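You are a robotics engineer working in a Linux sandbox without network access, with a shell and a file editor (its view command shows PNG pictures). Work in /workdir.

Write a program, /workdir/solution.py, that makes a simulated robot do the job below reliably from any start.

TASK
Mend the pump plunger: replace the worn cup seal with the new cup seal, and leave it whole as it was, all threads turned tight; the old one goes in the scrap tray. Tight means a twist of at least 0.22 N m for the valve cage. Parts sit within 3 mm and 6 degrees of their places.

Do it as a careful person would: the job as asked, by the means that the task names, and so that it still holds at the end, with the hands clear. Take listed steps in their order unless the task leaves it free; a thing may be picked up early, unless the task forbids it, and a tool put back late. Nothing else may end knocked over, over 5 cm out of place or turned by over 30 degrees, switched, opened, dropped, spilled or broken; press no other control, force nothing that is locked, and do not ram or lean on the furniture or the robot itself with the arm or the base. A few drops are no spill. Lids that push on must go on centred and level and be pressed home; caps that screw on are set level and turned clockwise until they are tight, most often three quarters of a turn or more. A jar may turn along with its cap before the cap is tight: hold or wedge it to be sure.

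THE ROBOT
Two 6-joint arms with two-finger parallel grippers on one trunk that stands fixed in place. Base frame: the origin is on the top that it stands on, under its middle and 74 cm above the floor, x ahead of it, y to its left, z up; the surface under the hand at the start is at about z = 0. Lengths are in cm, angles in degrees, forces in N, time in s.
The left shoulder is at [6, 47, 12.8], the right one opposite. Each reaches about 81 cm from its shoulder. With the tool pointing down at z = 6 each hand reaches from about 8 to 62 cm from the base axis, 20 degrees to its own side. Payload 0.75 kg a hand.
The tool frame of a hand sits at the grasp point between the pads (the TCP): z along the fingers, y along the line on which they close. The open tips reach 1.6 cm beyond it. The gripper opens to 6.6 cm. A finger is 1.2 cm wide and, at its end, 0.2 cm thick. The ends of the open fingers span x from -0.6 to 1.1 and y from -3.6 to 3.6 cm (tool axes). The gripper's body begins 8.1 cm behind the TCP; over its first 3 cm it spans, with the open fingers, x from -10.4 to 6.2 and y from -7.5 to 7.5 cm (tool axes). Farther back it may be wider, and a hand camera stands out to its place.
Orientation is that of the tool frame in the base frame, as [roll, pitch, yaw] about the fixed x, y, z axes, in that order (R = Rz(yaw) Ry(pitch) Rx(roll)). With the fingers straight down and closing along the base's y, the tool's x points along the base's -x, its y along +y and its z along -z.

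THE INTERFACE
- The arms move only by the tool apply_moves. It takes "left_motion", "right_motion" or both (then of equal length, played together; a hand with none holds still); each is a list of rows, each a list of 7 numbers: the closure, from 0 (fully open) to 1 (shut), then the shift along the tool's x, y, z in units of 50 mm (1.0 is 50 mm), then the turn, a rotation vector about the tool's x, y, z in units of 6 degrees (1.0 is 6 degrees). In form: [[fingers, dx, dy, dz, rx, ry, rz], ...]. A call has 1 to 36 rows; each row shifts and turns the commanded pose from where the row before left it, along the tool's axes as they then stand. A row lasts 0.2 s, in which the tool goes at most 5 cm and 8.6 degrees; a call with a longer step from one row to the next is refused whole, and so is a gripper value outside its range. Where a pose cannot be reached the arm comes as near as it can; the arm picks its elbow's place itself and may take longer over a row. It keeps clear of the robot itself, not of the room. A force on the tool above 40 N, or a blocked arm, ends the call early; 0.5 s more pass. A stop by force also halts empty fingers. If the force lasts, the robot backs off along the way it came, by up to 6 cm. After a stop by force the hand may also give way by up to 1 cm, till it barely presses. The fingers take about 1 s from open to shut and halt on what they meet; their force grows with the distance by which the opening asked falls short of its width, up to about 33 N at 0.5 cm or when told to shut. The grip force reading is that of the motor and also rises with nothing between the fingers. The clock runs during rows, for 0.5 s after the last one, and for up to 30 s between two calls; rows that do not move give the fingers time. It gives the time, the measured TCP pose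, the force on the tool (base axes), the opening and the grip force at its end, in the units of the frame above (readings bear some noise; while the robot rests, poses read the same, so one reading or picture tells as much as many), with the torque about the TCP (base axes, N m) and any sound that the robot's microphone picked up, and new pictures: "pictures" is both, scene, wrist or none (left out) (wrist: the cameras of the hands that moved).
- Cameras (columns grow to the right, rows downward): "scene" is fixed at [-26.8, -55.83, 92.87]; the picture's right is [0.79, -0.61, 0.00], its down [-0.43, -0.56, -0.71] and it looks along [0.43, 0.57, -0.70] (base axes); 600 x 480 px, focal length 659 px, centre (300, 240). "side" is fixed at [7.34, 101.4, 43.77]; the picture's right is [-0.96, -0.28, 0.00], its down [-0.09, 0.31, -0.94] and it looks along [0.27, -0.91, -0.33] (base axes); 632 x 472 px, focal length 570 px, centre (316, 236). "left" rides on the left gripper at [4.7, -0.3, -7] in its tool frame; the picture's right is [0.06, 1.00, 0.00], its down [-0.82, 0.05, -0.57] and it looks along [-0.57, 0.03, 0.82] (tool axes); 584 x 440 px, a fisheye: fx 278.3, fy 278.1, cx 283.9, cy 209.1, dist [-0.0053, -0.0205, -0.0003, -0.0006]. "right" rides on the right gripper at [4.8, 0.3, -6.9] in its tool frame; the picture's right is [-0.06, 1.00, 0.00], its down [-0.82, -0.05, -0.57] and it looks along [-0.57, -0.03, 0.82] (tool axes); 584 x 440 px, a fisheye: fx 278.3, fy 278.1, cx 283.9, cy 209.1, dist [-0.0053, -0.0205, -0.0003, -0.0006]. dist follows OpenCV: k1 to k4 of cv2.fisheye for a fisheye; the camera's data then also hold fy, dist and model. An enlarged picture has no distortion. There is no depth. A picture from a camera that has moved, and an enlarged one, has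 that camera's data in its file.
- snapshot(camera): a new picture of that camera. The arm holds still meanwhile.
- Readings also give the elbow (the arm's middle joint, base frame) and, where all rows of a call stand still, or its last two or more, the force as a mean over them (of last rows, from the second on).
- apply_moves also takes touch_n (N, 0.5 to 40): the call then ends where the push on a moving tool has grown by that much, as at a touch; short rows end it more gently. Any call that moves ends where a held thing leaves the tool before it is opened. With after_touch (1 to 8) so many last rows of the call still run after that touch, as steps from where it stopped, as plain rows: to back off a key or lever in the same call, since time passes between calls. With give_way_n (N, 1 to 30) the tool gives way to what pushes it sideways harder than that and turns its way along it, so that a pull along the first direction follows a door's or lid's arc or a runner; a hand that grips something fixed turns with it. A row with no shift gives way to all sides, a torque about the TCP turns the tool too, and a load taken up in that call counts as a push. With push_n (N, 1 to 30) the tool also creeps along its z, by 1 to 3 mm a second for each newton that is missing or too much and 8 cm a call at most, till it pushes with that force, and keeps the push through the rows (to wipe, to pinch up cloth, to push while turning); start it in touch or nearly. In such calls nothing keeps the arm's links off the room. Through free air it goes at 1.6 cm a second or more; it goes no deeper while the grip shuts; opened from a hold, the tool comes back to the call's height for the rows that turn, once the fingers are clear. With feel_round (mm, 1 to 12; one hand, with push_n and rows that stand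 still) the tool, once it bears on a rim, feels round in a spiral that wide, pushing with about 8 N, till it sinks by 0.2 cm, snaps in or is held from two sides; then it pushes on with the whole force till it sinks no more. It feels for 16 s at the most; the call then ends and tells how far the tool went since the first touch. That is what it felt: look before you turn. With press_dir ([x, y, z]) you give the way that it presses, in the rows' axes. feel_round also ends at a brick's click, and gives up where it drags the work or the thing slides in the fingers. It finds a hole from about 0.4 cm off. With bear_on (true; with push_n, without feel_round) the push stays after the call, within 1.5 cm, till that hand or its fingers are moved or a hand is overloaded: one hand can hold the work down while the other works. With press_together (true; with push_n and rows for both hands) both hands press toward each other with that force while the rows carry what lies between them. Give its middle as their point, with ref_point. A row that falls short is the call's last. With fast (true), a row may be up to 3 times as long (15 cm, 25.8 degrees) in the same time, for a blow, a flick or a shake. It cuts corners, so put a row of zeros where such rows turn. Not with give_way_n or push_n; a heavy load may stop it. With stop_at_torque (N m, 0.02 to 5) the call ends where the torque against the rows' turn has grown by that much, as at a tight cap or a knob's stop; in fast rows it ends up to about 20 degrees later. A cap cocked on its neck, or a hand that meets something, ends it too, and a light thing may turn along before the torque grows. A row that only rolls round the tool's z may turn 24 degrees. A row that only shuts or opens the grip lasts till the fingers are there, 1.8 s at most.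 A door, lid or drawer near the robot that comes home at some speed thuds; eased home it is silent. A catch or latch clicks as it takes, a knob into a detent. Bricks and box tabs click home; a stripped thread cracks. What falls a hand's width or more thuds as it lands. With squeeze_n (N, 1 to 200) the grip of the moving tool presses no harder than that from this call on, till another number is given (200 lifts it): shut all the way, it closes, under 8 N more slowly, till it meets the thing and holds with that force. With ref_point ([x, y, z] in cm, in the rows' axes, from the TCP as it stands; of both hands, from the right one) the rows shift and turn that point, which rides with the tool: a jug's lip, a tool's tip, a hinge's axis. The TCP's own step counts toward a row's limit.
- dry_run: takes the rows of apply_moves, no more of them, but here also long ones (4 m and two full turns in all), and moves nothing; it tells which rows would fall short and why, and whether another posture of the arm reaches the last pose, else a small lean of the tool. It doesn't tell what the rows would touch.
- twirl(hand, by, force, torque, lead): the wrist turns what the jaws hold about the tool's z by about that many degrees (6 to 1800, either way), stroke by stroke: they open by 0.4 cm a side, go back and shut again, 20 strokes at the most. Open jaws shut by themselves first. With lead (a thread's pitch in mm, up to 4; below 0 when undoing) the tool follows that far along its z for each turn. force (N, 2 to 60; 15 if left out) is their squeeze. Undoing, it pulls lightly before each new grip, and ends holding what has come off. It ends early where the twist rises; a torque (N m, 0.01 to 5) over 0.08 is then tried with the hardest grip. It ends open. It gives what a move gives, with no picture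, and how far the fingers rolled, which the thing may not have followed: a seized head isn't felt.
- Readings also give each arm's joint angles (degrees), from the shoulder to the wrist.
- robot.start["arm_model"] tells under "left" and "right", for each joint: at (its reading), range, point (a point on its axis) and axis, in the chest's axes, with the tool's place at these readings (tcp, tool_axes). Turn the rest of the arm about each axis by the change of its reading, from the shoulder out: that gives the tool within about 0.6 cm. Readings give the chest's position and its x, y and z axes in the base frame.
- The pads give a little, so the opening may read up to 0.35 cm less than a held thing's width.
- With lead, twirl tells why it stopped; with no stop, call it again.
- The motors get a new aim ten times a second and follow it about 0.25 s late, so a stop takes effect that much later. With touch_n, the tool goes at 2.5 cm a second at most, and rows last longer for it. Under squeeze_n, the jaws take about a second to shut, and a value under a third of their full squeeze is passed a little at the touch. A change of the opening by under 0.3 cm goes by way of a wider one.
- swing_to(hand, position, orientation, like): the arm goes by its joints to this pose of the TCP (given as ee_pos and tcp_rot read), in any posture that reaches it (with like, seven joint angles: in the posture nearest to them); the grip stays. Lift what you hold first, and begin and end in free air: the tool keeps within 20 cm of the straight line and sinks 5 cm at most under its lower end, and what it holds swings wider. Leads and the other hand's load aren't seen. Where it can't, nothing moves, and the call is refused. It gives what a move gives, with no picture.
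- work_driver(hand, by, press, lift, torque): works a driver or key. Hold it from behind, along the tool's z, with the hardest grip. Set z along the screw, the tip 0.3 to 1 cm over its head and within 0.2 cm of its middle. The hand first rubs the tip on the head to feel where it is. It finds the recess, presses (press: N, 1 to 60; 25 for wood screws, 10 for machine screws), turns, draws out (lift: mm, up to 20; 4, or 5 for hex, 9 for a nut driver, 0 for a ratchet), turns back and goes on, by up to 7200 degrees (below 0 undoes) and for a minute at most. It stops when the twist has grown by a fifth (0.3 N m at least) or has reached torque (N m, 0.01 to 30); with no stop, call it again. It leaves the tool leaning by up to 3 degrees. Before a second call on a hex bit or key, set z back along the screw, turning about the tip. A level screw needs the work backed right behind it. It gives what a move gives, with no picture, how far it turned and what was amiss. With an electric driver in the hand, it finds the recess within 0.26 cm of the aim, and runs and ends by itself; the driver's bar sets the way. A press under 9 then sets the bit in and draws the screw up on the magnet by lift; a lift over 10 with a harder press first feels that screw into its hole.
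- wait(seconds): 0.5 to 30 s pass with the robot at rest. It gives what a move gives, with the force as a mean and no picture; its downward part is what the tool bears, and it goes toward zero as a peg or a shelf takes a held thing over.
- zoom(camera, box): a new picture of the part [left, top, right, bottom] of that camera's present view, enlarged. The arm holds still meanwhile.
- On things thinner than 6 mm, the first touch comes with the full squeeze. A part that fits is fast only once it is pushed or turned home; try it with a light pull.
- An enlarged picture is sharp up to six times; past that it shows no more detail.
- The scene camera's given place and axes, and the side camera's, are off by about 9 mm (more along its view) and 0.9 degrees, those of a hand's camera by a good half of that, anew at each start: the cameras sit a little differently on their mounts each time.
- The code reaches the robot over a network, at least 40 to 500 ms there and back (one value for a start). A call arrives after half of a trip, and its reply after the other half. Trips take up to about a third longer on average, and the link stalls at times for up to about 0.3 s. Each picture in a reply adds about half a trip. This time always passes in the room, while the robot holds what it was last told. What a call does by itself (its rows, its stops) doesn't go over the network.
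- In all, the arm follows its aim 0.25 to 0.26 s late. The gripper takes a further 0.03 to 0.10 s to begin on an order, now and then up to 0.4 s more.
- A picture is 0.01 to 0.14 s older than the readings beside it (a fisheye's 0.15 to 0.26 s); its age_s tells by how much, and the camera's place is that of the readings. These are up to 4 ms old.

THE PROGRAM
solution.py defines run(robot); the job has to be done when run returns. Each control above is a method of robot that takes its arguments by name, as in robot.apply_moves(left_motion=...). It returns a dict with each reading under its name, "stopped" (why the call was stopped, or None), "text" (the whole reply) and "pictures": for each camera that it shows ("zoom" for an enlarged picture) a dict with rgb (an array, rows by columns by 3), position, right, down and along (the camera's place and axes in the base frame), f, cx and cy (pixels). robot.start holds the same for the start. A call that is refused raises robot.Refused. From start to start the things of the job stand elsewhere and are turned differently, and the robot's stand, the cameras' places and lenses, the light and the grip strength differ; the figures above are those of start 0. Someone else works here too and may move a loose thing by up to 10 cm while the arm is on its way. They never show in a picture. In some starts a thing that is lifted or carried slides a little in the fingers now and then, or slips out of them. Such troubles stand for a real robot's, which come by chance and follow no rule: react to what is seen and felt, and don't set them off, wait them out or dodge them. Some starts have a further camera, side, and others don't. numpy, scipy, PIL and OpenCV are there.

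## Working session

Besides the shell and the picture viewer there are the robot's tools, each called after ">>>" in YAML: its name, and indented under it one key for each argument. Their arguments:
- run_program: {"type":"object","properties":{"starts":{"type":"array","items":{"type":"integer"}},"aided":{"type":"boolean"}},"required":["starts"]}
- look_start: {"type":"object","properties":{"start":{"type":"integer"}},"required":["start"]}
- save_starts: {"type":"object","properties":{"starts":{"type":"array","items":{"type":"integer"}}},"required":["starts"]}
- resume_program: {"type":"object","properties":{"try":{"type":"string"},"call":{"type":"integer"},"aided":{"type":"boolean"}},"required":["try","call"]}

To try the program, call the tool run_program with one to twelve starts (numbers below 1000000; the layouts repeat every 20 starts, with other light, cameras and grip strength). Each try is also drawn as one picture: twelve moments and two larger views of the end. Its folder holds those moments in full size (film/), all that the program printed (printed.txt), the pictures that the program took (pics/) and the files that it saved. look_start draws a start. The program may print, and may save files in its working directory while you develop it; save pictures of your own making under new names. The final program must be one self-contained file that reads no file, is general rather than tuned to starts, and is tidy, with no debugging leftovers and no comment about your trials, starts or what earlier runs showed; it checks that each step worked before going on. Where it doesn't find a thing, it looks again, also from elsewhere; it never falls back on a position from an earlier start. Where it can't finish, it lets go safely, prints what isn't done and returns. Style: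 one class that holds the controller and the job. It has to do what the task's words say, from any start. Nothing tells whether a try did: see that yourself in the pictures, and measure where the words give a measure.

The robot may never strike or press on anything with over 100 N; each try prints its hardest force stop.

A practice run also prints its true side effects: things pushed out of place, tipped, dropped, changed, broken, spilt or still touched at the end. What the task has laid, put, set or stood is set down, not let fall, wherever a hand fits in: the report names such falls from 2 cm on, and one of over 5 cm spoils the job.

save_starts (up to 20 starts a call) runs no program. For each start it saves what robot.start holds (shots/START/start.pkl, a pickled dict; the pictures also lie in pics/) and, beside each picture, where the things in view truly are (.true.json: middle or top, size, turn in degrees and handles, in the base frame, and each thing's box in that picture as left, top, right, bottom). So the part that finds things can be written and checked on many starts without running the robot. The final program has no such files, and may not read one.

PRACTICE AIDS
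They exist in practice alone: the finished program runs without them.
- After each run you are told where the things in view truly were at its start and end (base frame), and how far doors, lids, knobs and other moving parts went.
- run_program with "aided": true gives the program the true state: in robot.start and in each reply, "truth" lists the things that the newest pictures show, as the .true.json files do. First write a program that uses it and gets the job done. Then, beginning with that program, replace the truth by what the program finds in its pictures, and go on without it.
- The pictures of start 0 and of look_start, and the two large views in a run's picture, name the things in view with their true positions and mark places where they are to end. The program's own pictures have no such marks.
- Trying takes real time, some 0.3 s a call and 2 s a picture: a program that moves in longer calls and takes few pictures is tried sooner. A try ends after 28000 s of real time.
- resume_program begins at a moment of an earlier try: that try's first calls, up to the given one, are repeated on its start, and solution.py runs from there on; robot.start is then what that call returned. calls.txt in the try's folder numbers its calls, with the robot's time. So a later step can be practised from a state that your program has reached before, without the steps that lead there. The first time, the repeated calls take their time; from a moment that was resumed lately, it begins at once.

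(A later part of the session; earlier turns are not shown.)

```bash
cd /workdir && cat src/c_see.py src/d_parts.py
```

```text
    # ---- cameras ----

    def camera_pose(self, picture):
        axes = np.column_stack([picture["right"], picture["down"], picture["along"]])
        return self.pose(picture["position"], Rotation.from_matrix(axes).as_matrix())

    def posed(self, view):
        """The view with the true poses of its hand and camera."""
        tool = self.corrected(view["hand"], view["read"])
        return dict(view, tool=tool, pose=tool @ self.true_mount(view["hand"]))

    def view(self, hand, picture):
        """A picture with its camera's pose and, for each pixel, its tones and the material it is most like."""
        image = picture["rgb"].astype(np.float32)
        tones = np.log(cv2.GaussianBlur(image, (0, 0), .8) + 8) @ np.float32([[1 / 3, 1, -1], [1 / 3, 0, 2], [1 / 3, -1, -1]])
        if hand not in self.wood:
            self.wood[hand] = np.median(tones[(tones > [4.2, .22, 0]).all(2)], 0)
        tones -= self.wood[hand]
        unlike = [(tones - np.float32(colour)) ** 2 @ np.float32([.12, 1, 5]) for colour in self.COLOURS.values()]
        return self.posed(dict(picture, hand=hand, image=image, tones=tones * np.float32([45, 70, 50]), material=np.uint8(np.argmin(unlike, 0)),
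                               read=self.camera_pose(picture) @ np.linalg.inv(self.mount[hand]), opening=self.state[hand + "_opening"]))

    def look(self, hand):
        return self.view(hand, self.robot.snapshot(camera=hand)["pictures"][hand])

    def look_at(self, hand, points, margin=12):
        """An enlarged picture of these points from a hand's camera."""
        lens = dict(self.robot.start["pictures"][hand], pose=self.tool(hand) @ self.true_mount(hand))
        pixels, size = self.project(lens, np.asarray(points)), np.array(lens["rgb"].shape[1::-1])
        low = np.clip(pixels.min(0) - margin, 0, size - 60)
        high = np.clip(pixels.max(0) + margin, low + 60, size)
        return self.view(hand, self.robot.zoom(camera=hand, box=[int(v) for v in (*low, *high)])["pictures"]["zoom"])

    @staticmethod
    def scale(view, pose):
        """Pixels per cm at a pose."""
        return view["f"] / max((pose - view["pose"])[:3, 3] @ view["pose"][:3, 2], 1)

    def toned(self, view, pose):
        """The view with its tones for an image, no finer than 30 pixels a cm at this pose."""
        factor = min(30 / self.scale(view, pose), 1)
        resized = {key: cv2.resize(view[key], None, fx=factor, fy=factor, interpolation=way) for key, way in
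                   (("rgb", cv2.INTER_AREA), ("tones", cv2.INTER_AREA), ("material", cv2.INTER_NEAREST))}
        return dict(view, **resized, **{key: view[key] * factor for key in ("f", "fy", "cx", "cy") if key in view}, image=resized["tones"])

    @staticmethod
    def project(view, points):
        local = (points - view["pose"][:3, 3]) @ view["pose"][:3, :3]
        if view.get("model") == "fisheye":
            radius = np.hypot(local[..., 0], local[..., 1]) + 1e-9
            angle = np.minimum(np.arctan2(radius, local[..., 2]), 1.4)
            scale = angle * np.polyval([*view["dist"][::-1], 1], angle ** 2) / radius
        else:
            scale = 1 / np.maximum(local[..., 2], 1e-3)
        return local[..., :2] * scale[..., None] * [view["f"], view.get("fy", view["f"])] + [view["cx"] - .5, view["cy"] - .5]

    @staticmethod
    def sample(image, pixels):
        pixels = np.clip(pixels, -9, 9999).astype(np.float32)
        return cv2.remap(image, pixels[..., 0], pixels[..., 1], cv2.INTER_LINEAR, borderMode=cv2.BORDER_REPLICATE)

    @staticmethod
    def framed(view, pixels, margin=3):
        return ((pixels > margin) & (pixels < np.array(view["rgb"].shape[1::-1]) - 1 - margin)).all(-1)

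    def coloured(self, view, *colours):
        return np.isin(view["material"], [list(self.COLOURS).index(colour) for colour in colours]).astype(np.uint8)

    @staticmethod
    def grid(height, step=1.0):
        """Points all over the work area at one height."""
        x, y = np.meshgrid(np.arange(-6, 66, step), np.arange(-52, 52.1, step), indexing="ij")
        return np.dstack([x, y, np.full_like(x, height)])

    def seen_through(self, view, mask, points):
        """The mask's value in the direction of each point; nought outside the picture."""
        pixels = self.project(view, points)
        return self.sample(mask.astype(np.float32), pixels) * self.framed(view, pixels)

    def patches(self, view, colour, radius, height):
        """The middles of patches of this colour and about this size that lie on the table, the best first."""
        points = self.grid(height, .4)
        own = self.seen_through(view, self.coloured(view, colour), points)
        wood = self.seen_through(view, self.coloured(view, "wood", "red", "green"), points)
        inner = gaussian_filter(own, .7 * radius / .4)
        score = (inner - gaussian_filter(own, 1.6 * radius / .4)) * gaussian_filter(wood, 1.6 * radius / .4) ** 2
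        peaks = (inner == maximum_filter(inner, int(radius / .4) | 1)) & (score > .02)
        return points[peaks][np.argsort(-score[peaks])]

    def footprint(self, view, colour, box, least=.42):
        """The pose of a box of this colour (half length, half width, height) on the table, or None if none shows."""
        solid = np.float32(self.coloured(view, colour)) - self.coloured(view, "wood")
        points = self.grid(0, .25)
        solid = np.minimum(*(self.seen_through(view, solid, points + height * self.UP) for height in (0, box[2])))
        near, best = np.mgrid[-40:41, -40:41].transpose(1, 2, 0) * .25, None
        for yaw in np.radians(range(-90, 90, 4)):
            outside = (np.abs(near @ self.turn(yaw * self.UP)[:2, :2]) - box[:2]).max(2)
            kernel = np.clip(-8 * outside, -1, 1) * (outside < 1.3)
            _, score, _, (column, row) = cv2.minMaxLoc(cv2.filter2D(solid, -1, kernel / np.abs(kernel).sum()))
            if score > least:
                best, least = self.pose(points[row, column], self.turn(yaw * self.UP)), score
        return best

    # ---- outlines: rows of point, direction along the edge, and the colour that fades across it ----

    @staticmethod
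    def polygon(corners, count, colour=(0, 0, 0), closed=True):
        corners = np.asarray(corners, float)
        sides = (np.roll(corners, -1, 0) - corners)[:len(corners) - (not closed)]
        parts = np.arange(1, count + 1) / (count + 1)
        points = (corners[:len(sides), None] + sides[:, None] * parts[:, None]).reshape(-1, 3)
        return np.hstack([points, np.repeat(sides, count, 0), np.tile(colour, (len(points), 1))])

    @staticmethod
    def circle(radius, height, count):
        angles = np.arange(count) * 2 * np.pi / count
        return np.column_stack([radius * np.cos(angles), radius * np.sin(angles), np.full(count, height)])

    @staticmethod
    def hidden(points, eye, cylinders):
        """Which points lie behind upright cylinders (radius, foot, top) about the origin."""
        ray, result = eye - points, np.zeros(len(points), bool)
        nearest = -(points[:, :2] * ray[:, :2]).sum(1) / (ray[:, :2] ** 2).sum(1)
        for radius, foot, top in cylinders:
            enter, leave = np.sort(np.clip((np.array([[foot], [top]]) - points[:, 2]) / (ray[:, 2] + 1e-9), 0, 1), 0)
            passing = points[:, :2] + np.clip(nearest, enter, leave)[:, None] * ray[:, :2]
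            result |= (np.linalg.norm(passing, axis=1) < radius) & (leave > enter)
        return result

    def behind_fingers(self, view, points):
        """Which points the fingers hide from their own camera."""
        into_tool = np.linalg.inv(view["tool"])
        eye, points = self.carry(into_tool, view["pose"][:3, 3]), self.carry(into_tool, points)
        back = np.arange(-.1, 7, .1)
        part = (self.TIP - back - eye[2]) / np.maximum(points[:, 2:] - eye[2], .1)
        x, y = eye[0] + part * (points[:, :1] - eye[0]), eye[1] + part * (points[:, 1:2] - eye[1])
        depth = np.abs(y) - view["opening"] / 2
        return ((part < 1) & (depth > -.08) & (depth < .25 + .48 * back)
                & (x > -.25 - .33 * back) & (x < .98 + .2 * back)).any(1)

    def behind_hand(self, view, points):
        """Which points the fingers, or the part in them, hide."""
        result = self.behind_fingers(view, points)
        if view["hand"] in self.held:
            name, hold = self.held[view["hand"]]
            into_part = np.linalg.inv(view["tool"] @ hold)
            radius, height = self.size(name)
            result |= self.hidden(self.carry(into_part, points), self.carry(into_part, view["pose"][:3, 3]), [(radius + .15, -.1, height)])
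        return result

    def finger_outline(self, opening):
        edges = []
        for side in (1, -1):
            front, back = np.array([.86, opening / 2, self.TIP]), np.array([-.14, opening / 2, self.TIP])
            outer = front + [0, .134, 0]
            for line in ((outer + [.25, .6, -1.3], outer), (front, back), (back, back + [-.52, .133, -1.6])):
                edges.append(self.polygon((np.array(line) * [1, side, 1])[::side], 10, (-1, 0, 0), closed=False))
        return np.vstack(edges)

    def plate_outline(self):
        edges = [self.polygon(self.CORNERS * self.PLATE, 30, (-.92, 1, 0))]
        for x in (-3, 3):
            for y in (-5, 5):
                edges.append(self.polygon(self.circle(.707, 1.31, 6) + [x, y, 0], 2, (1, 0, 0)))
        return np.vstack(edges)

    def edge_normals(self, view, pose, edges):
        pixels = self.project(view, self.carry(pose, edges[:, :3]))
        along = self.project(view, self.carry(pose, edges[:, :3] + 1e-3 * edges[:, 3:6])) - pixels
        return pixels, along[:, ::-1] * [-1, 1] / (np.linalg.norm(along, axis=1)[:, None] + 1e-12)

    def find_edges(self, image, pixels, normals, colours, reach):
        """For each pixel the offset along its normal to the best edge within reach, and that edge's strength."""
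        offsets = np.arange(-reach - 3, reach + 3.1, .5)
        profile = self.sample(image, pixels[:, None] + normals[:, None] * offsets[:, None])
        fading = -2 * gaussian_filter1d(profile, 1.8, axis=1, order=1)
        strength = np.where(colours.any(1)[:, None], (fading * colours[:, None]).sum(2), np.linalg.norm(fading, axis=2))
        before, middle, after = strength[:, 5:-7], strength[:, 6:-6], strength[:, 7:-5]
        peaks = np.where((middle >= before) & (middle >= after), middle, 0)
        best = np.arange(len(pixels)), (peaks / (1 + (offsets[6:-6] / reach) ** 2)).argmax(1)
        fine = (before[best] - after[best]) / (4 * (before[best] - 2 * middle[best] + after[best]) - 1e-9)
        return offsets[6:-6][best[1]] + np.clip(fine, -.5, .5), peaks[best]

    def fit(self, view, outline, pose, stiffness, reaches):
        """Fits a thing's pose so that its outline (a function of the pose) lies on the picture's edges.

        Gives the pose, its information matrix and the share of the outline that was found."""
        guess, information, share = pose, np.zeros((6, 6)), 0.0
        for reach in reaches:
            edges = outline(pose)
            edges = edges[self.framed(view, self.project(view, self.carry(pose, edges[:, :3])))]
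            if len(edges) < 12:
                return pose, information, 0.0
            pixels, normals = self.edge_normals(view, pose, edges)
            offsets, strength = self.find_edges(view["image"], pixels, normals, edges[:, 6:], reach)
            found = strength > 2
            if found.sum() < 12:
                return pose, information, 0.0
            edges, normals = edges[found], normals[found]
            targets = (pixels[found] * normals).sum(1) + offsets[found]
            for floor in (reach / 2, reach / 4, .5, .5):
                points = self.carry(pose, edges[:, :3])
                across = (self.project(view, points + np.eye(4, 3)[:, None] * 1e-3) * normals).sum(2)
                miss, slope = across[3] - targets, (across[:3] - across[3]).T * 1e3
                rows = np.hstack([slope, np.cross(points - pose[:3, 3], slope)])
                weight = 1 / (max(floor, 1.5 * np.median(np.abs(miss))) ** 2 + miss ** 2)
                information = rows.T @ (rows * weight[:, None])
                step = np.linalg.solve(information + stiffness, stiffness @ self.gap(guess, pose) - rows.T @ (weight * miss))
                pose = self.nudged(pose, step[:3], step[3:])
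            share = (np.abs(miss) < 1.3).sum() / len(found)
        return pose, information, share

    def align(self, view, outline, pose, span):
        """The pose shifted across the view, by up to span cm, to where the most of its outline meets edges."""
        edges = outline(pose)
        if len(edges) < 12:
            return pose
        step = max(span * self.scale(view, pose) / 14, 1.2)
        shifts = np.mgrid[-14:15, -14:15].reshape(2, -1).T * span / 14 @ view["pose"][:3, :2].T
        tried = self.project(view, self.carry(pose, edges[:, :3])[:, None] + shifts)
        image, across = cv2.GaussianBlur(view["image"], (0, 0), step / 2), self.edge_normals(view, pose, edges)[1][:, None] * step
        fading = self.sample(image, tried - across) - self.sample(image, tried + across)
        strength = np.where(edges[:, 6:].any(1)[:, None], (fading * edges[:, None, 6:]).sum(2), np.linalg.norm(fading, axis=2))
        return self.nudged(pose, shifts[np.tanh(strength / 14).sum(0).argmax()])

    def levelled(self, pose, height):
        """The pose stood upright at this height."""
        return self.pose([*pose[:2, 3], height], self.turn(self.UP * np.arctan2(pose[1, 0], pose[0, 0])))

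    @staticmethod
    def stiffness(cm, degrees):
        return np.diag(np.r_[np.broadcast_to(cm, 3), np.radians(np.broadcast_to(degrees, 3))] ** -2.0)

    # ---- calibration ----

    def record(self, hand, view, angles, pose, information):
        spread = 4 * np.linalg.inv(information + self.stiffness(10, 30)) + np.linalg.inv(self.stiffness(.025, .06))
        self.sightings.append((hand, angles, np.linalg.inv(view["pose"]) @ pose, np.linalg.inv(spread)))
        self.calibrate()

    def sight_fingers(self, hand):
        """Finds the fingertips in their own camera, which tells where that camera sits."""
        edges = self.finger_outline(self.state[hand + "_opening"])
        view = dict(self.look_at(hand, self.carry(self.tool(hand), edges[:, :3]), 45), pose=self.true_mount(hand))
        fits = [self.fit(view, lambda _: edges, self.pose([x, y, 0]), self.stiffness(1, .4), (50, 25, 12, 6, 3))
                for x in (-.8, 0, .8) for y in (-.8, 0, .8)]
        pose, information, share = max(fits, key=lambda fit: fit[2])
        if share > .6:
            self.record(hand, view, None, pose, information)
        return share > .6

    def sight_plate(self, hand, guess):
        """Finds the base plate in a hand's camera, near a guess, and refines the calibration by it."""
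        edges = self.plate_outline()
        stack = [(2.7, 3.2, 8.3), (2.0, 8.3, self.CAGE_TOP)]
        view = self.look_at(hand, self.carry(guess, edges[:, :3]), 16)

        def outline(pose):
            eye = self.carry(np.linalg.inv(pose), view["pose"][:3, 3])
            return edges[~self.hidden(edges[:, :3], eye, stack) & ~self.behind_hand(view, self.carry(pose, edges[:, :3]))]

        fits = [self.fit(view, outline, guess, self.stiffness(1, 3), (*wide, 12, 6, 3, 3)) for wide in ((), (40, 24))]
        pose, information, share = max(fits, key=lambda fit: fit[2])
        if share < .7 or len(outline(pose)) < 50:
            return False
        if all(angles is None for _, angles, _, _ in self.sightings):
            self.plate = self.levelled(pose, 0)
        self.record(hand, view, self.inverse(hand, view["read"]), pose, information)
        return True

    def spot_plate(self, view):
        """Looks for the base plate in a wide view just taken, and sights it."""
        guess = self.footprint(view, "green", self.PLATE)
        if guess is not None and guess[:3, 0] @ self.plate[:3, 0] < 0:
            guess = self.nudged(guess, turn=np.pi * self.UP)
        return guess is not None and self.sight_plate(view["hand"], guess)

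    # ---- seeing the parts and the tray ----

    def size(self, name):
        """A part's radius and height."""
        return np.max(self.PARTS[name]["section"], 0)

    def hull(self, name, pose):
        """Points all round a part."""
        return self.carry(pose, np.vstack([self.circle(radius, height, 12) for radius, height in self.PARTS[name]["section"]]))

    def on_stem(self, pose):
        return np.linalg.norm((pose - self.plate)[:2, 3]) < .8 and pose[2, 2] > .9 and pose[2, 3] < self.STEM_TOP

    def part_outline(self, view, name):
        """A function that gives the edges of a part that show in this view at a pose."""
        part = self.PARTS[name]
        section = np.array(part["section"])
        solid = cv2.fillPoly(np.zeros((400, 150), np.uint8), [np.round(section * 50 + [0, 10]).astype(np.int32)], 1)
        solid = cv2.erode(solid, np.ones((3, 3)))
        # Rubber shows no inner edges worth the name, so a seal is known by its silhouette alone.
        steps = np.arange(-5 if "seal" in name else .1, 5, .1)[:, None]
        rings = np.vstack([self.circle(radius, height, int(18 * radius)) for radius, height in section[part["edges"]]])

        def outline(pose):
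            eye = self.carry(np.linalg.inv(pose), view["pose"][:3, 3])
            edges = [np.hstack([rings, np.cross(self.UP, rings), np.zeros_like(rings)])]
            if name == self.CAGE and pose[2, 2] > .7:
                edges.append(self.polygon(self.circle(self.HEX, self.size(name)[1], 6), 8))
            for low, high in zip(section, section[1:]):
                if min(low[0], high[0]) > 1.8 and high[1] > low[1] + .5 and np.hypot(*eye[:2]) > 3 * low[0]:
                    for side in (1, -1):
                        angle = np.arctan2(eye[1], eye[0]) + side * np.arccos(low[0] / np.hypot(*eye[:2]))
                        ends = [[radius * np.cos(angle), radius * np.sin(angle), height] for radius, height in (low, high)]
                        edges.append(self.polygon(ends, 3, closed=False))
            edges = np.vstack(edges)
            rays = eye - edges[:, :3]
            passed = edges[:, None, :3] + (rays / np.linalg.norm(rays, axis=1)[:, None])[:, None] * steps
            rows = np.clip(passed[..., 2] * 50 + 10.5, 0, 399).astype(int)
            columns = np.minimum(np.hypot(passed[..., 0], passed[..., 1]) * 50 + .5, 149).astype(int)
            edges = edges[~solid[rows, columns].any(1)]
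            points = self.carry(pose, edges[:, :3])
            foot = self.plate[:3, 3]
            behind_stem = self.hidden(points - foot, view["pose"][:3, 3] - foot, [(1.03, self.SEATS[0], self.STEM_TOP - .3)])
            return edges[~behind_stem & ~self.behind_fingers(view, points)]

        return outline

    def fit_part(self, view, name, guesses, stiffness, enough=2.0):
        """The best fit of a part from these guesses, or None if none has its edges and its colour."""
        outline, view = self.part_outline(view, name), self.toned(view, guesses[0])
        if "seal" in name:
            view["image"] = view["image"] * np.float32([.2, 1, 2])
        colour, best, least = self.coloured(view, self.PARTS[name]["colour"]), None, .55
        for guess in guesses:
            pose, _, share = self.fit(view, outline, self.align(view, outline, guess, 1.0), stiffness, (7, 4, 3, 2))
            corners = np.clip(self.project(view, self.hull(name, pose)), -999, 1999).astype(np.int32)
            inside = cv2.fillConvexPoly(np.zeros_like(colour), cv2.convexHull(corners), 1)
            if share > least and (inside & colour).sum() > .08 * inside.sum():
                best, least = pose, share
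            if least > enough:
                break
        return best

    def resting_poses(self, view, name, middle):
        """The ways in which a part seen in the direction of this point may lie on the table."""
        radius, height = self.size(name)
        eye = view["pose"][:3, 3]
        attitudes = [(0, yaw) for yaw in ((0, 20, 40) if name == self.CAGE else (0,))]
        attitudes += [(90, yaw) for yaw in range(0, 180, 20)]
        if name != "pressure ring":
            attitudes += [(180, 0)] + [(90, yaw) for yaw in range(180, 360, 20)]
        poses = []
        for tilt, yaw in attitudes:
            axes = Rotation.from_euler("yz", [tilt, yaw], degrees=True).as_matrix()
            level = radius if tilt == 90 else height / 2
            centre = eye + (middle - eye) * (eye[2] - level) / (eye[2] - middle[2])
            poses.append(self.pose(centre - axes[:, 2] * height / 2, axes))
        return poses

    def spot_part(self, hand, name):
        """Looks over the table for a part from where the hand is; True if it was found."""
        radius, height = self.size(name)
        colour = self.PARTS[name]["colour"]
        wide = self.look(hand)
        self.carve(wide)
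        spots = list(self.patches(wide, colour, radius + .3, min(height, 3) * .6)[:6])
        if name in self.place:
            spots.sort(key=lambda spot: np.linalg.norm(spot[:2] - self.place[name][:2, 3]) > 4)
        alike = [self.carry(pose, self.UP * self.size(other)[1] / 2) for other, pose in self.place.items()
                 if other != name and self.PARTS[other]["colour"] == colour]
        for spot in spots:
            ray = spot - wide["pose"][:3, 3]
            if any(np.linalg.norm(np.cross(middle - spot, ray)) < 1.8 * np.linalg.norm(ray) for middle in alike):
                continue
            view = self.look_at(hand, spot + self.circle(1.5 + max(radius, height * .7), 0, 8), 6)
            pose = self.fit_part(view, name, self.resting_poses(view, name, spot), self.stiffness([1, 1, .4], [5, 5, 15]), .9)
            if pose is not None and not self.on_stem(pose):
                self.place[name] = pose
                return True
        return False

    def check_part(self, hand, name, *guesses):
        """Looks whether a part is at one of these poses, and notes just where it is."""
        view = self.look_at(hand, np.vstack([self.hull(name, guess) for guess in guesses]), 25)
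        pose = self.fit_part(view, name, guesses, self.stiffness(.3, [1.5, 1.5, 10]), .85)
        if pose is None or min(np.linalg.norm((pose - guess)[:3, 3]) for guess in guesses) > 1:
            return False
        self.place[name] = pose
        return True

    def holds(self, hand):
        return hand in self.held and self.state[hand + "_opening"] > self.SHUT + .25

    def check_hold(self, hand):
        """Measures how the part sits in the fingers; False if it has left them."""
        if self.holds(hand):
            name, hold = self.held[hand]
            view = self.look_at(hand, self.hull(name, self.tool(hand) @ hold), 35)
            spins = [self.pose(axes=self.turn(self.UP * yaw)) for yaw in ((0, .35, -.35) if name == self.CAGE else (0,))]
            slides = [self.pose()] + [self.pose([0, 0, .4], self.turn([0, pitch, 0])) for pitch in (0, .2, -.2, .4, -.4)]
            guesses = [view["tool"] @ slide @ hold @ spin for spin in spins for slide in slides]
            pose = self.fit_part(view, name, guesses, self.stiffness(.4, 4), .8)
            if pose is not None:
                self.held[hand] = name, np.linalg.inv(view["tool"]) @ pose
            self.state = self.robot.wait(seconds=.5)
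        return self.holds(hand)

    def spot_tray(self, view, least=.7):
        found = self.footprint(view, "red", self.TRAY, least)
        self.tray = self.tray if found is None else found
        return found is not None

    def in_tray(self, name):
        middle = self.carry(np.linalg.inv(self.tray) @ self.place[name], self.UP * self.size(name)[1] / 2)
        return (np.abs(middle) < self.TRAY - [2, 2, .6]).all()
```

```bash
cd /workdir && cat src/e_room.py src/f_handle.py
```

```text
    # ---- room to move: obstacles are posts of x, y and height ----

    def carve(self, view):
        """Lowers the skyline to what a camera saw the table through."""
        table = cv2.morphologyEx(1 - self.coloured(view, "grey", "brown", "black"), cv2.MORPH_OPEN, np.ones((3, 3)))
        _, labels, stats, _ = cv2.connectedComponentsWithStats(table, connectivity=4)
        table = cv2.morphologyEx(table & (stats[labels, cv2.CC_STAT_AREA] > 4000), cv2.MORPH_CLOSE, np.ones((17, 17)))
        for level in (0, 3, 6, 9, 13, 17, 22):
            self.skyline[(self.seen_through(view, table, self.grid(level)) > .5) & (self.skyline > level)] = level

    def obstacles(self, but=None):
        fixtures = self.grid(0)
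        fixtures[..., 2] = cv2.morphologyEx(self.skyline, cv2.MORPH_OPEN, np.ones((3, 3)))
        plunger = np.vstack([self.plate_outline()[::2, :3], self.circle(3.5, 2.4, 24), self.circle(1, self.STEM_TOP, 8)])
        rim = self.polygon(self.CORNERS * (self.TRAY - [.2, .2, 0]), 20)[:, :3]
        trunk = self.circle(4.5, self.TALLEST, 28)
        posts = [fixtures[fixtures[..., 2] > 0], trunk, self.carry(self.plate, plunger), self.carry(self.tray, rim)]
        return np.vstack(posts + [self.hull(name, pose) for name, pose in self.place.items() if name != but])

    def free_spots(self, *hands):
        """Places on the table with room for a part and within these hands' reach, the handiest first."""
        spots = self.grid(0).reshape(-1, 3)
        spots = spots[(spots[:, 0] > 8) & (np.abs(spots[:, 1]) < 40)]
        for hand in hands:
            spots = spots[np.abs(self.distance(hand, spots) - 39.5) < 16.5]
        posts = self.obstacles()
        room = (cdist(spots[:, :2], posts[:, :2]) - np.interp(posts[:, 2], *self.BULK)).min(1)
        room[(np.abs(self.carry(np.linalg.inv(self.tray), spots)) < self.TRAY).all(1)] = -9
        far = np.linalg.norm(spots - self.plate[:3, 3], axis=1) + .5 * np.maximum(self.distance(hands[0], spots), 42)
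        return spots[np.argsort(far - 8 * np.minimum(room, 3))]

    def finger_points(self):
        return np.array([[x + lean * back, side * (self.SPAN / 2 + thick * (.2 + .48 * back)), self.TIP - back]
                         for back in range(9) for x, lean in ((-.15, -.33), (.9, .2)) for side in (1, -1) for thick in (0, 1)])

    @staticmethod
    def body_points():
        body = [[x, y, z] for x in np.linspace(-10.4, 6.2, 13) for y in np.linspace(-7.5, 7.5, 11) for z in (-7.8, -14, -21)
                if (abs(y) < 3.1) + (abs(x) < 4) > (z < -15)]
        return np.array(body + [[x, y, -6] for x in (4.5, 6) for y in (-1.5, 0, 1.5)])

    def clearance(self, tool, posts):
        """How near the open gripper comes to the posts or the table as it comes down to this pose."""
        body = self.carry(tool, self.body_points())
        points = np.vstack([self.carry(tool, self.finger_points()), body])
        over = np.maximum(points[:, 2:] - posts[:, 2], 0)
        return min(np.hypot(cdist(points[:, :2], posts[:, :2]), over).min(), body[:, 2].min())

    def travel(self, hand, goal):
        """Moves, by the lowest arc that clears everything on the way, to a pose or to clear air above it."""
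        start, posts = self.tool(hand), self.obstacles()
        path = np.array([start] + self.line(hand, start, goal, 2.0))
        points = np.vstack([self.finger_points(), self.body_points()] + [self.hull(*self.held[hand]) for _ in self.held.keys() & {hand}])
        heights = []
        for pose in path:
            placed = self.carry(pose, points)
            over, post = np.nonzero(cdist(placed[:, :2], posts[:, :2]) < 2)
            heights.append(pose[2, 3] + (np.r_[posts[post, 2] - placed[over, 2], -placed[:, 2]] + 1.5).max())
        heights = np.maximum(maximum_filter(heights, 3), path[:, 2, 3])
        for _ in range(len(path) ** 2):
            heights[1:-1] = np.maximum(heights[1:-1], (heights[:-2] + heights[2:]) / 2)
        path[:, 2, 3] = heights
        return self.go(hand, *path[int(heights[0] < start[2, 3] + .3):], pace=3.0)

    def hover(self, hand, position, twist=0.0):
        return self.travel(hand, self.in_reach(hand, self.downward(hand, position, twist)))

    def own_side(self, hand, position):
        """A position given for the left hand, mirrored for the right."""
        return np.multiply(position, [1, np.sign(self.shoulder(hand)[1]), 1])

    def withdraw(self, hand):
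        if not any(self.hover(hand, self.own_side(hand, [22, 33, 33])) for _ in range(3)):
            raise RuntimeError(f"the {hand} arm is held up")

    def use(self, hand):
        """Gives the middle of the table to this hand."""
        if self.working == self.other(hand):
            self.withdraw(self.working)
        self.working = hand

    # ---- searching ----

    def search(self, spot, hands, what):
        """Looks from one place after another until spot(hand) finds the thing."""
        for x, y, twist in ((20, 18, 0), (24, 4, 0), (33, 20, 0), (22, 14, 100), (22, 14, -100), (16, 34, 0), (30, 38, 0), (6, 22, 0)):
            for hand in hands:
                self.use(hand)
                self.hover(hand, self.own_side(hand, [x, y, 31]), twist)
                if spot(hand):
                    return
        raise RuntimeError(f"the {what} is nowhere to be seen")

    def calibrate_hand(self, hand):
        """Views the fingertips and the base plate in several postures; gives wide views taken on the way."""
        views = [self.look(hand)]
        self.search(lambda _: self.sight_fingers(hand) and self.spot_plate(self.look(hand)), [hand], "plunger's base plate")
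        views.append(self.look(hand))
        above = self.plate[:3, 3] - 3 * self.outward(hand, self.plate[:3, 3])
        for height, twist in ((30, 0), (23, 110), (None, -110)):
            if height:
                self.go(hand, self.downward(hand, above + height * self.UP))
            self.roll(hand, twist - self.twist(hand, self.tool(hand)))
            views.append(self.look(hand))
            self.spot_plate(views[-1])
        self.roll(hand, 110)
        self.set_fingers(hand, 4.6)
        self.sight_fingers(hand)
        self.set_fingers(hand, self.SPAN)
        return views

    def survey(self):
        """Calibrates both arms and finds the plunger, its worn seal, the tray, the new seal and the free room."""
        for hand in self.HANDS:
            self.withdraw(hand)
        views = [view for hand in self.HANDS[::-1] for view in self.calibrate_hand(hand)]
        views, blue = [self.posed(view) for view in views], np.zeros(2)
        for view in views:
            self.carve(view)
            toward = (view["pose"] - self.plate)[:3, 3] * [1, 1, 0]
            walls = self.plate[:3, 3] + 2.5 * toward / np.linalg.norm(toward) + np.outer(np.add(self.SEATS[:3:2], .6), self.UP)
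            blue += self.seen_through(view, self.coloured(view, "blue"), walls[None])[0]
        lower, upper = ("worn seal", "sound seal")[::1 if blue[0] <= blue[1] else -1]
        self.seat = dict(zip((lower, "spacer", upper, "pressure ring", self.CAGE), self.SEATS))
        self.place = {name: self.nudged(self.plate, seat * self.UP) for name, seat in self.seat.items()}
        hands = [self.working, self.other(self.working)]
        if not any(self.spot_tray(view) for view in views):
            self.search(lambda hand: self.spot_tray(self.look(hand)), hands, "scrap tray")
        self.search(lambda hand: self.spot_part(hand, "new seal"), hands, "new seal")

    def look_down_stem(self, name):
        """Whether a part sits on the stem, and if so how high."""
        hand = self.nearest(self.plate[:3, 3])
        self.use(hand)
        if name == self.CAGE:
            top, poses = self.CAGE_TOP + self.THREAD, [(rise, yaw) for rise in (0, self.THREAD) for yaw in (0, .35, -.35)]
        else:
            top, poses = self.STEM_TOP + 1, [(rise, 0) for rise in np.arange(0, self.STEM_TOP - .5 - self.seat[name], 1.2)]
        self.hover(hand, self.plate[:3, 3] + (top + 3) * self.UP)
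        return self.check_part(hand, name, *[self.nudged(self.plate, (self.seat[name] + rise) * self.UP, yaw * self.UP) for rise, yaw in poses])

    def find(self, name):
        """Finds a part around where it was last seen, else anywhere on the table."""
        last = self.place[name][:3, 3]
        if np.linalg.norm(last[:2] - self.plate[:2, 3]) < 2.5 and self.look_down_stem(name):
            return
        hand = self.working if self.distance(self.working, last) < 56 else self.nearest(last)
        self.use(hand)
        self.hover(hand, np.r_[last[:2], 22] - 6 * self.outward(hand, last))
        if not self.spot_part(hand, name):
            self.search(lambda looking: self.spot_part(looking, name), [hand, self.other(hand)], name)

    # ---- choosing poses ----

    def at_ease(self, hand, pose):
        """Whether the arm takes this pose, and one a little above it, well within its joints' ranges."""
        low, high = self.arms[hand]["range"].T
        low = np.maximum(low, np.radians([-180, -180, 26, -100, 15, -180]))
        for goal in (pose, self.nudged(pose, 3.5 * self.UP)):
            angles = self.inverse(hand, goal)
            if np.abs(self.gap(goal, self.forward(hand, angles)[0])).max() > .02 or min(*(angles - low), *(high - angles)) < .12:
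                return False
        return True

    def choose(self, options, but=None):
        """Of hands with poses, the first that is at ease with room to spare, or else the one with the most room."""
        posts, best, most = self.obstacles(but), None, .3
        for hand, pose in options:
            room = self.clearance(pose, posts[np.argsort(np.linalg.norm(posts[:, :2] - pose[:2, 3], axis=1))[:700]])
            if room > most and self.at_ease(hand, pose):
                best, most = (hand, pose), room + .2
                if room > 1.3:
                    break
        if best is None:
            raise RuntimeError("there is no room for a hand")
        return best

    def grasps(self, hands, name):
        """Hands with poses from which to grip a loose part, the most wanted first.

        A part that is not upright is taken with a lean, so that the opposite lean rights it."""
        pose, part = self.place[name], self.PARTS[name]
        axis, upright = pose[:3, 2], pose[2, 2] > .7
        if abs(axis[2]) > .7:
            jaws = (self.circle(1, 0, 12)[1::2] if name == self.CAGE else self.circle(1, 0, 24)) @ pose[:3, :3].T
            down = -axis * np.sign(axis[2])
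        else:
            jaws = np.outer([1, -1], np.cross(self.UP, axis)) / np.hypot(*axis[:2])
            down = np.cross(jaws[0], axis)
        floor = self.hull(name, pose)[:, 2].min()
        for lean in (0, 15, -15, 30, -30) if upright else (-35, -45, 45, 55, 35):
            for hand in hands:
                for jaw in jaws[np.argsort(-jaws @ self.downward(hand, pose[:3, 3])[:3, 1])]:
                    axes = np.column_stack([np.cross(jaw, down), jaw, down]) @ self.turn([0, -np.radians(lean), 0])
                    if lean == 0:
                        tool = self.pose(self.carry(pose, (part["tips"] + self.TIP) * self.UP), axes)
                        yield hand, tool @ self.pose([-self.PAD * (name != self.CAGE), 0, 0])
                    elif axis[2] < -.7 or axes[:, 2] @ axis < 0:
                        tool = self.pose(self.carry(pose, part["waist"] * self.UP), axes) @ self.pose([-self.PAD, 0, .7 - self.TIP])
                        yield hand, self.nudged(tool, max(floor + .35 - self.carry(tool, self.finger_points())[:, 2].min(), 0) * self.UP)

    def footing(self, hand):
        """The frame, in the tool's, on which the held part is to rest: its foot if that can be turned down, else its side."""
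        name, hold = self.held[hand]
        (radius, height), axis = self.size(name), hold[:3, 2]
        if axis[2] < -.42:
            return hold
        up = (axis * axis[2] - self.UP) / np.hypot(*axis[:2])
        return self.pose(self.carry(hold, height / 2 * self.UP) - radius * up, np.column_stack([axis, np.cross(up, axis), up]))

    def resting(self, hand, position, twist=0.0):
        """The tool's pose in which the held part rests at a position."""
        tool = np.linalg.inv(self.footing(hand))
        jaw, wanted = tool[:3, 1], self.downward(hand, position, twist)[:3, 1]
        return self.pose(position, self.turn(np.arctan2(np.cross(jaw, wanted)[2], jaw @ wanted) * self.UP)) @ tool

    def settings(self, hand, spots):
        """The hand with poses that set the held part down on one of these spots."""
        return ((hand, self.resting(hand, spot, twist)) for spot in spots for twist in sorted(range(-150, 151, 15), key=abs))

    # ---- handling ----

    def sink(self, hand, goal, step=1.3):
        """Lowers the tool straight to a pose in short steps; False if something holds it up."""
        drop = (self.tool(hand) - goal)[2, 3]
        for left in np.linspace(drop, 0, int(max(drop, 0) / step) + 2)[1:]:
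            stop = self.nudged(goal, left * self.UP)
            if not self.go(hand, stop, pace=.5) or (self.tool(hand) - stop)[2, 3] > .55:
                return False
        return True

    def rise(self, hand, pose, height):
        """Lifts the tool straight above a pose until it and its load are clear of this height."""
        lowest = self.carry(pose, self.hull(*self.held[hand]) if hand in self.held else self.finger_points())[:, 2].min()
        return self.go(hand, self.nudged(pose, max(height + 1.5 - lowest, .5) * self.UP), pace=.6 if hand in self.held else 1.5)

    def shut(self, hand, name):
        """Shuts the fingers on a part; whether they found its width."""
        self.set_fingers(hand, self.SHUT)
        self.state = self.robot.wait(seconds=.5)
        return self.PARTS[name]["width"] - .35 < self.state[hand + "_opening"] < 2 * self.size(name)[0] + .3

    def lift(self, hand, name, grasp):
        """Takes up the gripped part, which the jaws have centred between them."""
        pose = self.place.pop(name)
        self.held[hand] = name, np.linalg.inv(self.tool(hand)) @ pose
        self.held[hand][1][1, 3] = 0
        self.rise(hand, grasp, self.STEM_TOP if self.on_stem(pose) else self.hull(name, pose)[:, 2].min())

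    def release(self, hand):
        """Opens the fingers, notes where the part was left and gives its name."""
        name, hold = self.held.pop(hand)
        self.place[name] = self.tool(hand) @ hold
        self.set_fingers(hand, self.SPAN)
        return name

    def top(self, name):
        """The height to clear above a part, and above the stem if it sits there."""
        return max(self.hull(name, self.place[name])[:, 2].max(), self.STEM_TOP * self.on_stem(self.place[name]))

    def grip_at(self, hand, name, grasp):
        """Goes down round a part, grips it and lifts it; False if the fingers did not find it."""
        if self.sink(hand, self.nudged(grasp, .5 * self.UP), 2):
            self.settle(hand, grasp, along=.15)
            if self.shut(hand, name):
                self.lift(hand, name, grasp)
                return True
            self.set_fingers(hand, self.SPAN)
        self.rise(hand, grasp, self.top(name))
        return False

    def pick_loose(self, name, hands):
        hand, grasp = self.choose(self.grasps(hands, name), name)
        self.use(hand)
        above = (self.top(name) + 1.5 + self.TIP - grasp[2, 3]) * self.UP
        self.travel(hand, self.nudged(grasp, above))
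        self.sink(hand, self.nudged(grasp, above), 2.5)
        if not self.check_part(hand, name, self.place[name]):
            return False
        grasp = min((pose for _, pose in self.grasps([hand], name)), key=lambda pose: np.linalg.norm(self.gap(pose, grasp)[3:]))
        self.settle(hand, self.nudged(grasp, above - .7 * self.UP), .35, 1)
        return self.grip_at(hand, name, grasp)

    def pick_off_stem(self, name):
        if not self.look_down_stem(name):
            return False
        hand, height = self.working, (self.place[name] - self.plate)[2, 3]
        if name == self.CAGE:
            return self.unscrew(hand)
        self.place[name] = self.nudged(self.plate, (self.seat[name] if height < self.seat[name] + .9 else height) * self.UP)
        middle = self.carry(self.place[name], (self.PARTS[name]["tips"] + self.TIP) * self.UP)
        return self.grip_at(hand, name, self.downward(hand, middle) @ self.pose([-self.PAD, 0, 0]))

    def leave(self, hand, pose):
        """Lets go of the part, draws the hand off it and looks that it stayed."""
        name = self.release(hand)
        stayed = self.check_part(hand, name, self.place[name])
        self.rise(hand, pose, self.top(name))
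        if not stayed:
            self.find(name)

    def set_down(self, hand, spots):
        """Sets the held part down on the first of these spots that has room."""
        _, goal = self.choose(self.settings(hand, spots))
        if not self.travel(hand, self.nudged(goal, 2 * self.UP)):
            return
        self.sink(hand, self.nudged(goal, 1.5 * self.UP), 2.5)
        spot = (goal @ self.footing(hand))[:3, 3]
        if not self.check_hold(hand):
            return
        goal = self.resting(hand, spot, self.twist(hand, self.pose(spot, goal[:3, :3])))
        self.sink(hand, self.nudged(goal, .4 * self.UP))
        for depth in (.3, .8, 1.3):
            if not self.go(hand, self.nudged(goal, -depth * self.UP), pace=.4) or (self.tool(hand) - goal)[2, 3] > .2 - depth:
                break
        self.leave(hand, goal)

    def scrap(self, hand):
        """Lays the held part in the tray, after a fresh look for it."""
        self.hover(hand, self.tray[:3, 3] + 17 * self.UP)
        if self.holds(hand):
            if not self.spot_tray(self.look(hand), .5):
                self.search(lambda _: self.spot_tray(self.look(hand), .55), [hand], "scrap tray")
            self.set_down(hand, [self.tray[:3, 3] + self.TRAY_FLOOR * self.UP])

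    def wiggle(self, hand):
        """Feels round in a small spiral, keeping up the push that the tool has."""
        aim, turns = self.aim[hand], np.linspace(0, 3, 25)
        return self.send(hand, [self.nudged(aim, .2 * turn * np.array([np.cos(2 * np.pi * turn), np.sin(2 * np.pi * turn), 0]))
                                for turn in turns] + [aim])

    def slide_on(self, hand):
        """Slides the held part down the stem as far as it goes."""
        name, foot = self.held[hand][0], self.plate[:3, 3]
        seat = self.seat[name] + (self.THREAD - .1 if name == self.CAGE else .15)
        if not (self.travel(hand, self.resting(hand, foot + (self.STEM_TOP + 1.5) * self.UP)) and self.check_hold(hand)):
            return
        goal = self.resting(hand, foot + seat * self.UP)
        self.settle(hand, self.resting(hand, foot + (self.STEM_TOP + .3) * self.UP), .07, .3)
        if not self.sink(hand, goal) and self.holds(hand):
            self.wiggle(hand)
            self.sink(hand, goal)
        if self.holds(hand) and (self.tool(hand) - goal)[2, 3] > 1:
            self.rise(hand, goal, self.STEM_TOP)
        elif self.holds(hand):
            self.leave(hand, goal)
```

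```bash
cd /workdir && cat src/g_job.py src/dev.py src/full.py
```

```text
    # ---- the cage's thread ----

    def take_hex(self, hand, about):
        """Grips the cage on the stem by the flats that need a twist within 30 degrees of this one."""
        cage = self.place[self.CAGE]
        top = self.plate[:3, 3] + (self.CAGE_TOP + np.clip(self.cage_rise(), 0, self.THREAD)) * self.UP
        twist = (self.twist(hand, cage) - about + 30) % 60 + about - 30
        self.roll(hand, twist - self.twist(hand, self.tool(hand)))
        grasp = self.downward(hand, top, twist)
        if (self.tool(hand) - grasp)[2, 3] > 1 and not self.sink(hand, self.nudged(grasp, .5 * self.UP), 2):
            return False
        self.settle(hand, grasp, .15, .25)
        return self.shut(hand, self.CAGE)

    def cage_rise(self):
        return (self.place[self.CAGE] - self.plate)[2, 3] - self.seat[self.CAGE]

    def stroke(self, hand, end, press=0.0, **options):
        """Turns the gripped cage along its thread until the wrist has this twist; False if it stopped before."""
        start = self.twist(hand, self.tool(hand))
        whole = self.roll(hand, end - start, (end - start) / 360 * self.PITCH - press, **options)
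        turned = self.twist(hand, self.tool(hand)) - start
        self.place[self.CAGE] = self.nudged(self.place[self.CAGE], turned / 360 * self.PITCH * self.UP, np.radians(turned) * self.UP)
        return whole

    def comes_free(self, hand):
        """Pulls lightly; whether the gripped thing came along."""
        before, aim = self.tool(hand), self.aim[hand]
        self.go(hand, self.nudged(before, .8 * self.UP), pace=.4)
        free = (self.tool(hand) - before)[2, 3] > .2
        if not free:
            self.send(hand, [aim, aim])
        return free

    def unscrew(self, hand):
        """Turns the cage off its thread and lifts it; False if it did not come."""
        for _ in range(8):
            if not self.take_hex(hand, -130):
                break
            self.stroke(hand, 150)
            if self.cage_rise() > self.THREAD - .15 and self.comes_free(hand):
                top = np.r_[self.plate[:2, 3], self.tool(hand)[2, 3]]
                self.place[self.CAGE][2, 3] = top[2] - self.size(self.CAGE)[1]
                self.lift(hand, self.CAGE, self.downward(hand, top, 150))
                return True
            self.set_fingers(hand, 4.6)
        self.quit_cage(hand)
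        return False

    def quit_cage(self, hand):
        self.set_fingers(hand, self.SPAN)
        self.rise(hand, self.tool(hand), self.CAGE_TOP + self.THREAD)

    def pull_tight(self, hand):
        """Leans on the stopped cage by small turns until the wrist feels it tight."""
        for _ in range(8):
            self.stroke(hand, self.twist(hand, self.tool(hand)) - 2)
            self.state = self.robot.wait(seconds=.6)
            if abs(self.state[hand + "_moment"][2]) > self.TIGHT:
                return True
        return False

    def screw_on(self):
        """Turns the cage down its thread; whether it ends tight and seated."""
        if not self.look_down_stem(self.CAGE):
            return False
        hand, tight = self.working, False
        for _ in range(9):
            if not self.take_hex(hand, 130):
                break
            tight = not self.stroke(hand, -140, .1, pace=12, stop_at_torque=.3) and self.pull_tight(hand)
            if tight:
                break
            self.set_fingers(hand, 4.6)
        self.quit_cage(hand)
        return self.look_down_stem(self.CAGE) and tight and self.cage_rise() < .3

    # ---- the job ----

    def arrived(self, name, target):
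        pose = self.place[name]
        if target == "tray":
            return self.in_tray(name)
        if target == "table":
            return pose[2, 2] > .95 and np.linalg.norm((pose - self.plate)[:2, 3]) > 9
        return self.on_stem(pose) and (pose - self.plate)[2, 3] < self.seat[name] + self.THREAD * (name == self.CAGE) + .6

    def move(self, name, target):
        """Brings a part to the table, the tray or the stem, by way of the table if it has to change hands or grip."""
        self.doing = f"moving the {name} to the {target}"
        for _ in range(20):
            hand = self.working
            taker = self.nearest((self.tray if target == "tray" else self.plate)[:3, 3])
            if hand not in self.held:
                if self.arrived(name, target):
                    return
                if not (self.pick_off_stem(name) if self.on_stem(self.place[name]) else self.pick_loose(name, [taker, self.other(taker)])):
                    self.find(name)
            elif not self.check_hold(hand):
                self.find(self.release(hand))
            elif hand == taker and target == "tray":
                self.scrap(hand)
            elif hand == taker and target == "stem" and self.held[hand][1][2, 2] < -np.cos(np.radians(10)):
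                self.slide_on(hand)
            else:
                self.set_down(hand, self.free_spots(hand, taker)[:300:15])
        raise RuntimeError("too many attempts failed")

    def mend(self):
        self.survey()
        above = [name for name, seat in self.seat.items() if seat > self.seat["worn seal"]]
        for name in above[::-1]:
            self.move(name, "table")
        self.seat["new seal"] = self.seat["worn seal"]
        self.move("worn seal", "tray")
        for name in ["new seal"] + above:
            self.move(name, "stem")
        for _ in range(2):
            self.doing = "tightening the valve cage"
            if self.screw_on():
                return
            self.move(self.CAGE, "table")
            self.move(self.CAGE, "stem")
        if not self.screw_on():
            raise RuntimeError("the valve cage does not screw down tight")

    def stand_down(self):
        """Sets down whatever is held and takes the hands clear."""
        for hand in self.HANDS:
            try:
                if self.holds(hand):
                    self.set_down(hand, self.free_spots(hand)[:300:15])
                self.set_fingers(hand, self.SPAN)
                self.withdraw(hand)
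            except (RuntimeError, self.robot.Refused) as trouble:
                print(f"The {hand} hand could not be cleared: {trouble}.")

    def run(self):
        try:
            self.mend()
            print("The plunger is whole and tight with its new seal; the worn one lies in the scrap tray.")
        except (RuntimeError, self.robot.Refused) as trouble:
            print(f"The plunger is not mended. Stopped while {self.doing}: {trouble}.")
        self.stand_down()


import pickle, time, sys, traceback
np.set_printoptions(precision=2, suppress=True, linewidth=220)
TRUE = {'valve cage': 'valve cage', 'pressure ring': 'pressure ring', 'sound seal': 'cup seal', 'new seal': 'cup seal', 'spacer': 'seal spacer', 'worn seal': 'worn cup seal'}
STATE = ('aim', 'grip', 'error', 'mount', 'wood', 'sightings', 'skyline', 'plate', 'tray', 'seat', 'place', 'held', 'working', 'doing', 'arms')


class Spy:
    def __init__(s, robot, dev):
        s.r = robot; s.d = dev; s.start = robot.start; s.Refused = robot.Refused; s.n = 0; s.truth = robot.start.get('truth')
    def __getattr__(s, name):
        f = getattr(s.r, name)
        def call(**k):
            r = f(**k); s.n += 1
            if 'truth' in r and r.get('pictures'): s.truth = r['truth']
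            s.d.calls.append((s.n, name, k, {a: b for a, b in r.items() if a != 'pictures'}, dict(s.d.aim)))
            if name in ('apply_moves', 'twirl', 'swing_to'):
                h = k.get('hand') or ('left' if 'left_motion' in k else 'right')
                old = s.d.state; s.d.state = r; T = s.d.tool(h); e = s.d.gap(s.d.aim[h], s.d.read(h)); s.d.state = old
                s.d.log('.', h[0], 'n%d' % len(k.get(h + '_motion', [])), 't%.0f' % r['time'], T[:3, 3], 'tilt', np.degrees(T[:2, 2]).round(1), 'lag', e[:3], 'F', r[h + '_wrist_force'], 'Mz', r[h + '_moment'][2], 'op', r[h + '_opening'], r[h + '_grip_force'], 'j6', r[h + '_joint angles'][6], ('STOP ' + r['stopped'][:70]) if r['stopped'] else '',
                        *['TEXT ' + l[:90] for l in r['text'].split('\n') if l and not l.startswith(('left', 'right', 'time', 'chest', 'stop'))])
            return r
        return call


class Dev(PlungerRepair):
    def __init__(s, robot):
        s.out = open('log.txt', 'w'); s.calls = []; s.views = []; s.states = []; s.spy = Spy(robot, s); s.shares = []; s.depth = 0
        super().__init__(s.spy)
        s.S = np.array([t for t in s.spy.truth if t['name'] == 'valve cage'][0]['centre']) * [1, 1, 0] if s.spy.truth else None
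    def log(s, *a):
        print(' '.join(' '.join(['#%d' % s.spy.n, '>' * s.depth] + [str(x) for x in a]).replace('[ ', '[').split()), file=s.out, flush=True)
    def view(s, hand, picture):
        v = super().view(hand, picture); v['n'] = s.spy.n
        s.views.append(dict({k: x for k, x in v.items() if k not in ('image', 'rgb', 'tones', 'material')}, truth=s.spy.truth, by=[f.name for f in traceback.extract_stack()[-9:-1]]))
        return v
    def fit(s, *a, **k):
        r = super().fit(*a, **k); s.shares.append(r[2]); return r
    def best(s):
        t = 'share %.2f/%d' % (max(s.shares, default=0), len(s.shares)); s.shares = []; return t
    def record(s, hand, view, angles, pose, information):
        g = s.gap(pose, s.plate if angles is not None else np.eye(4))
        super().record(hand, view, angles, pose, information)
        e = s.error[hand]
        s.log('SIGHT', 'plate' if angles is not None else 'fingers', hand, 'innov', g[:3], np.degrees(g[3:]), s.best(), '| q', np.degrees(e[:6]), 'cam', e[8:11], np.degrees(e[11:14]), 'plate', s.plate[:3, 3] if s.plate is not None else '')
    def fit_part(s, view, name, *a, **k):
        s.shares = []; p = super().fit_part(view, name, *a, **k)
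        ts = [t for t in s.spy.truth or [] if t['name'] == TRUE[name]]
        tr = ['| true %s tilt %d' % (s.carry(s.plate, t['centre'] - s.S), t['tilt']) for t in ts]
        if p is None: s.log('FIT', name, 'NONE', s.best(), *tr); return p
        c = s.carry(p, s.UP * s.size(name)[1] / 2); h = np.linalg.inv(view['tool']) @ p
        if ts:
            t = min(ts, key=lambda t: np.linalg.norm(s.carry(s.plate, t['centre'] - s.S) - c)); e = c - s.carry(s.plate, t['centre'] - s.S)
            tr = ['| err', e, 'true tilt', t['tilt'], 'BAD' * bool(np.abs(e).max() > .7)]
        s.log('FIT', name, p[:3, 3], 'tilt %.0f' % np.degrees(np.arccos(min(p[2, 2], 1))), 'in tool', h[:3, 3], np.degrees(h[:2, 2]).round(), s.best(), *tr)
        return p
    def save(s):
        pickle.dump(dict(calls=s.calls, views=s.views, start=s.spy.start, error=s.error, plate=s.plate, wood=s.wood, states=s.states), open('log.pkl', 'wb'))
    def restore(s, run, n):
        L = pickle.load(open('/workdir/runs/%s/log.pkl' % run, 'rb'))
        s.__dict__.update(pickle.loads([x for x in L['states'] if x[0] <= n][-1][2]))
        s.aim = [c for c in L['calls'] if c[0] == n][0][4]; s.spy.start = L['start']; s.spy.n = n
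        s.state = [c[3] for c in L['calls'] if c[0] <= n and 'left_ee_pos' in c[3]][-1]
        if s.state['stopped']: s.aim[s.working] = s.read(s.working)
        if L['start'].get('truth'): s.S = np.array([t for t in L['start']['truth'] if t['name'] == 'valve cage'][0]['centre']) * [1, 1, 0]


def traced(name):
    def method(s, *a, **k):
        short = lambda x: x[:3, 3] if getattr(x, 'shape', 0) == (4, 4) else x if isinstance(x, (str, int, float, bool, np.bool_)) else [short(y) for y in x] if isinstance(x, tuple) else ''
        s.states.append((s.spy.n, name, pickle.dumps({k: getattr(s, k) for k in STATE})))
        s.log(name.upper(), *map(short, a)); s.depth += 1
        try: r = getattr(PlungerRepair, name)(s, *a, **k)
        finally: s.depth -= 1
        if r is not None and r is not True and r is not np.True_: s.log('=', name, short(r))
        if name == 'spot_tray' and r: s.log('TRAY', s.tray[:3, 3], [s.carry(s.plate, t['top'] - s.S) for t in s.spy.truth or [] if t['name'] == 'scrap'])
        if name == 'pull_tight': s.log('TORQUE', s.state[s.working + '_moment'])
        return r
    setattr(Dev, name, method)


for name in 'move survey calibrate_hand search find spot_part spot_tray spot_plate look_down_stem pick_loose pick_off_stem grip_at leave set_down scrap wiggle slide_on unscrew screw_on pull_tight stand_down release choose'.split():
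    traced(name)


def run(robot):
    d = Dev(robot)
    try:
        experiment(d)
    except Exception:
        d.log(traceback.format_exc()); print(traceback.format_exc()[-700:])
    finally:
        d.save()


def experiment(s):
    s.run()
```

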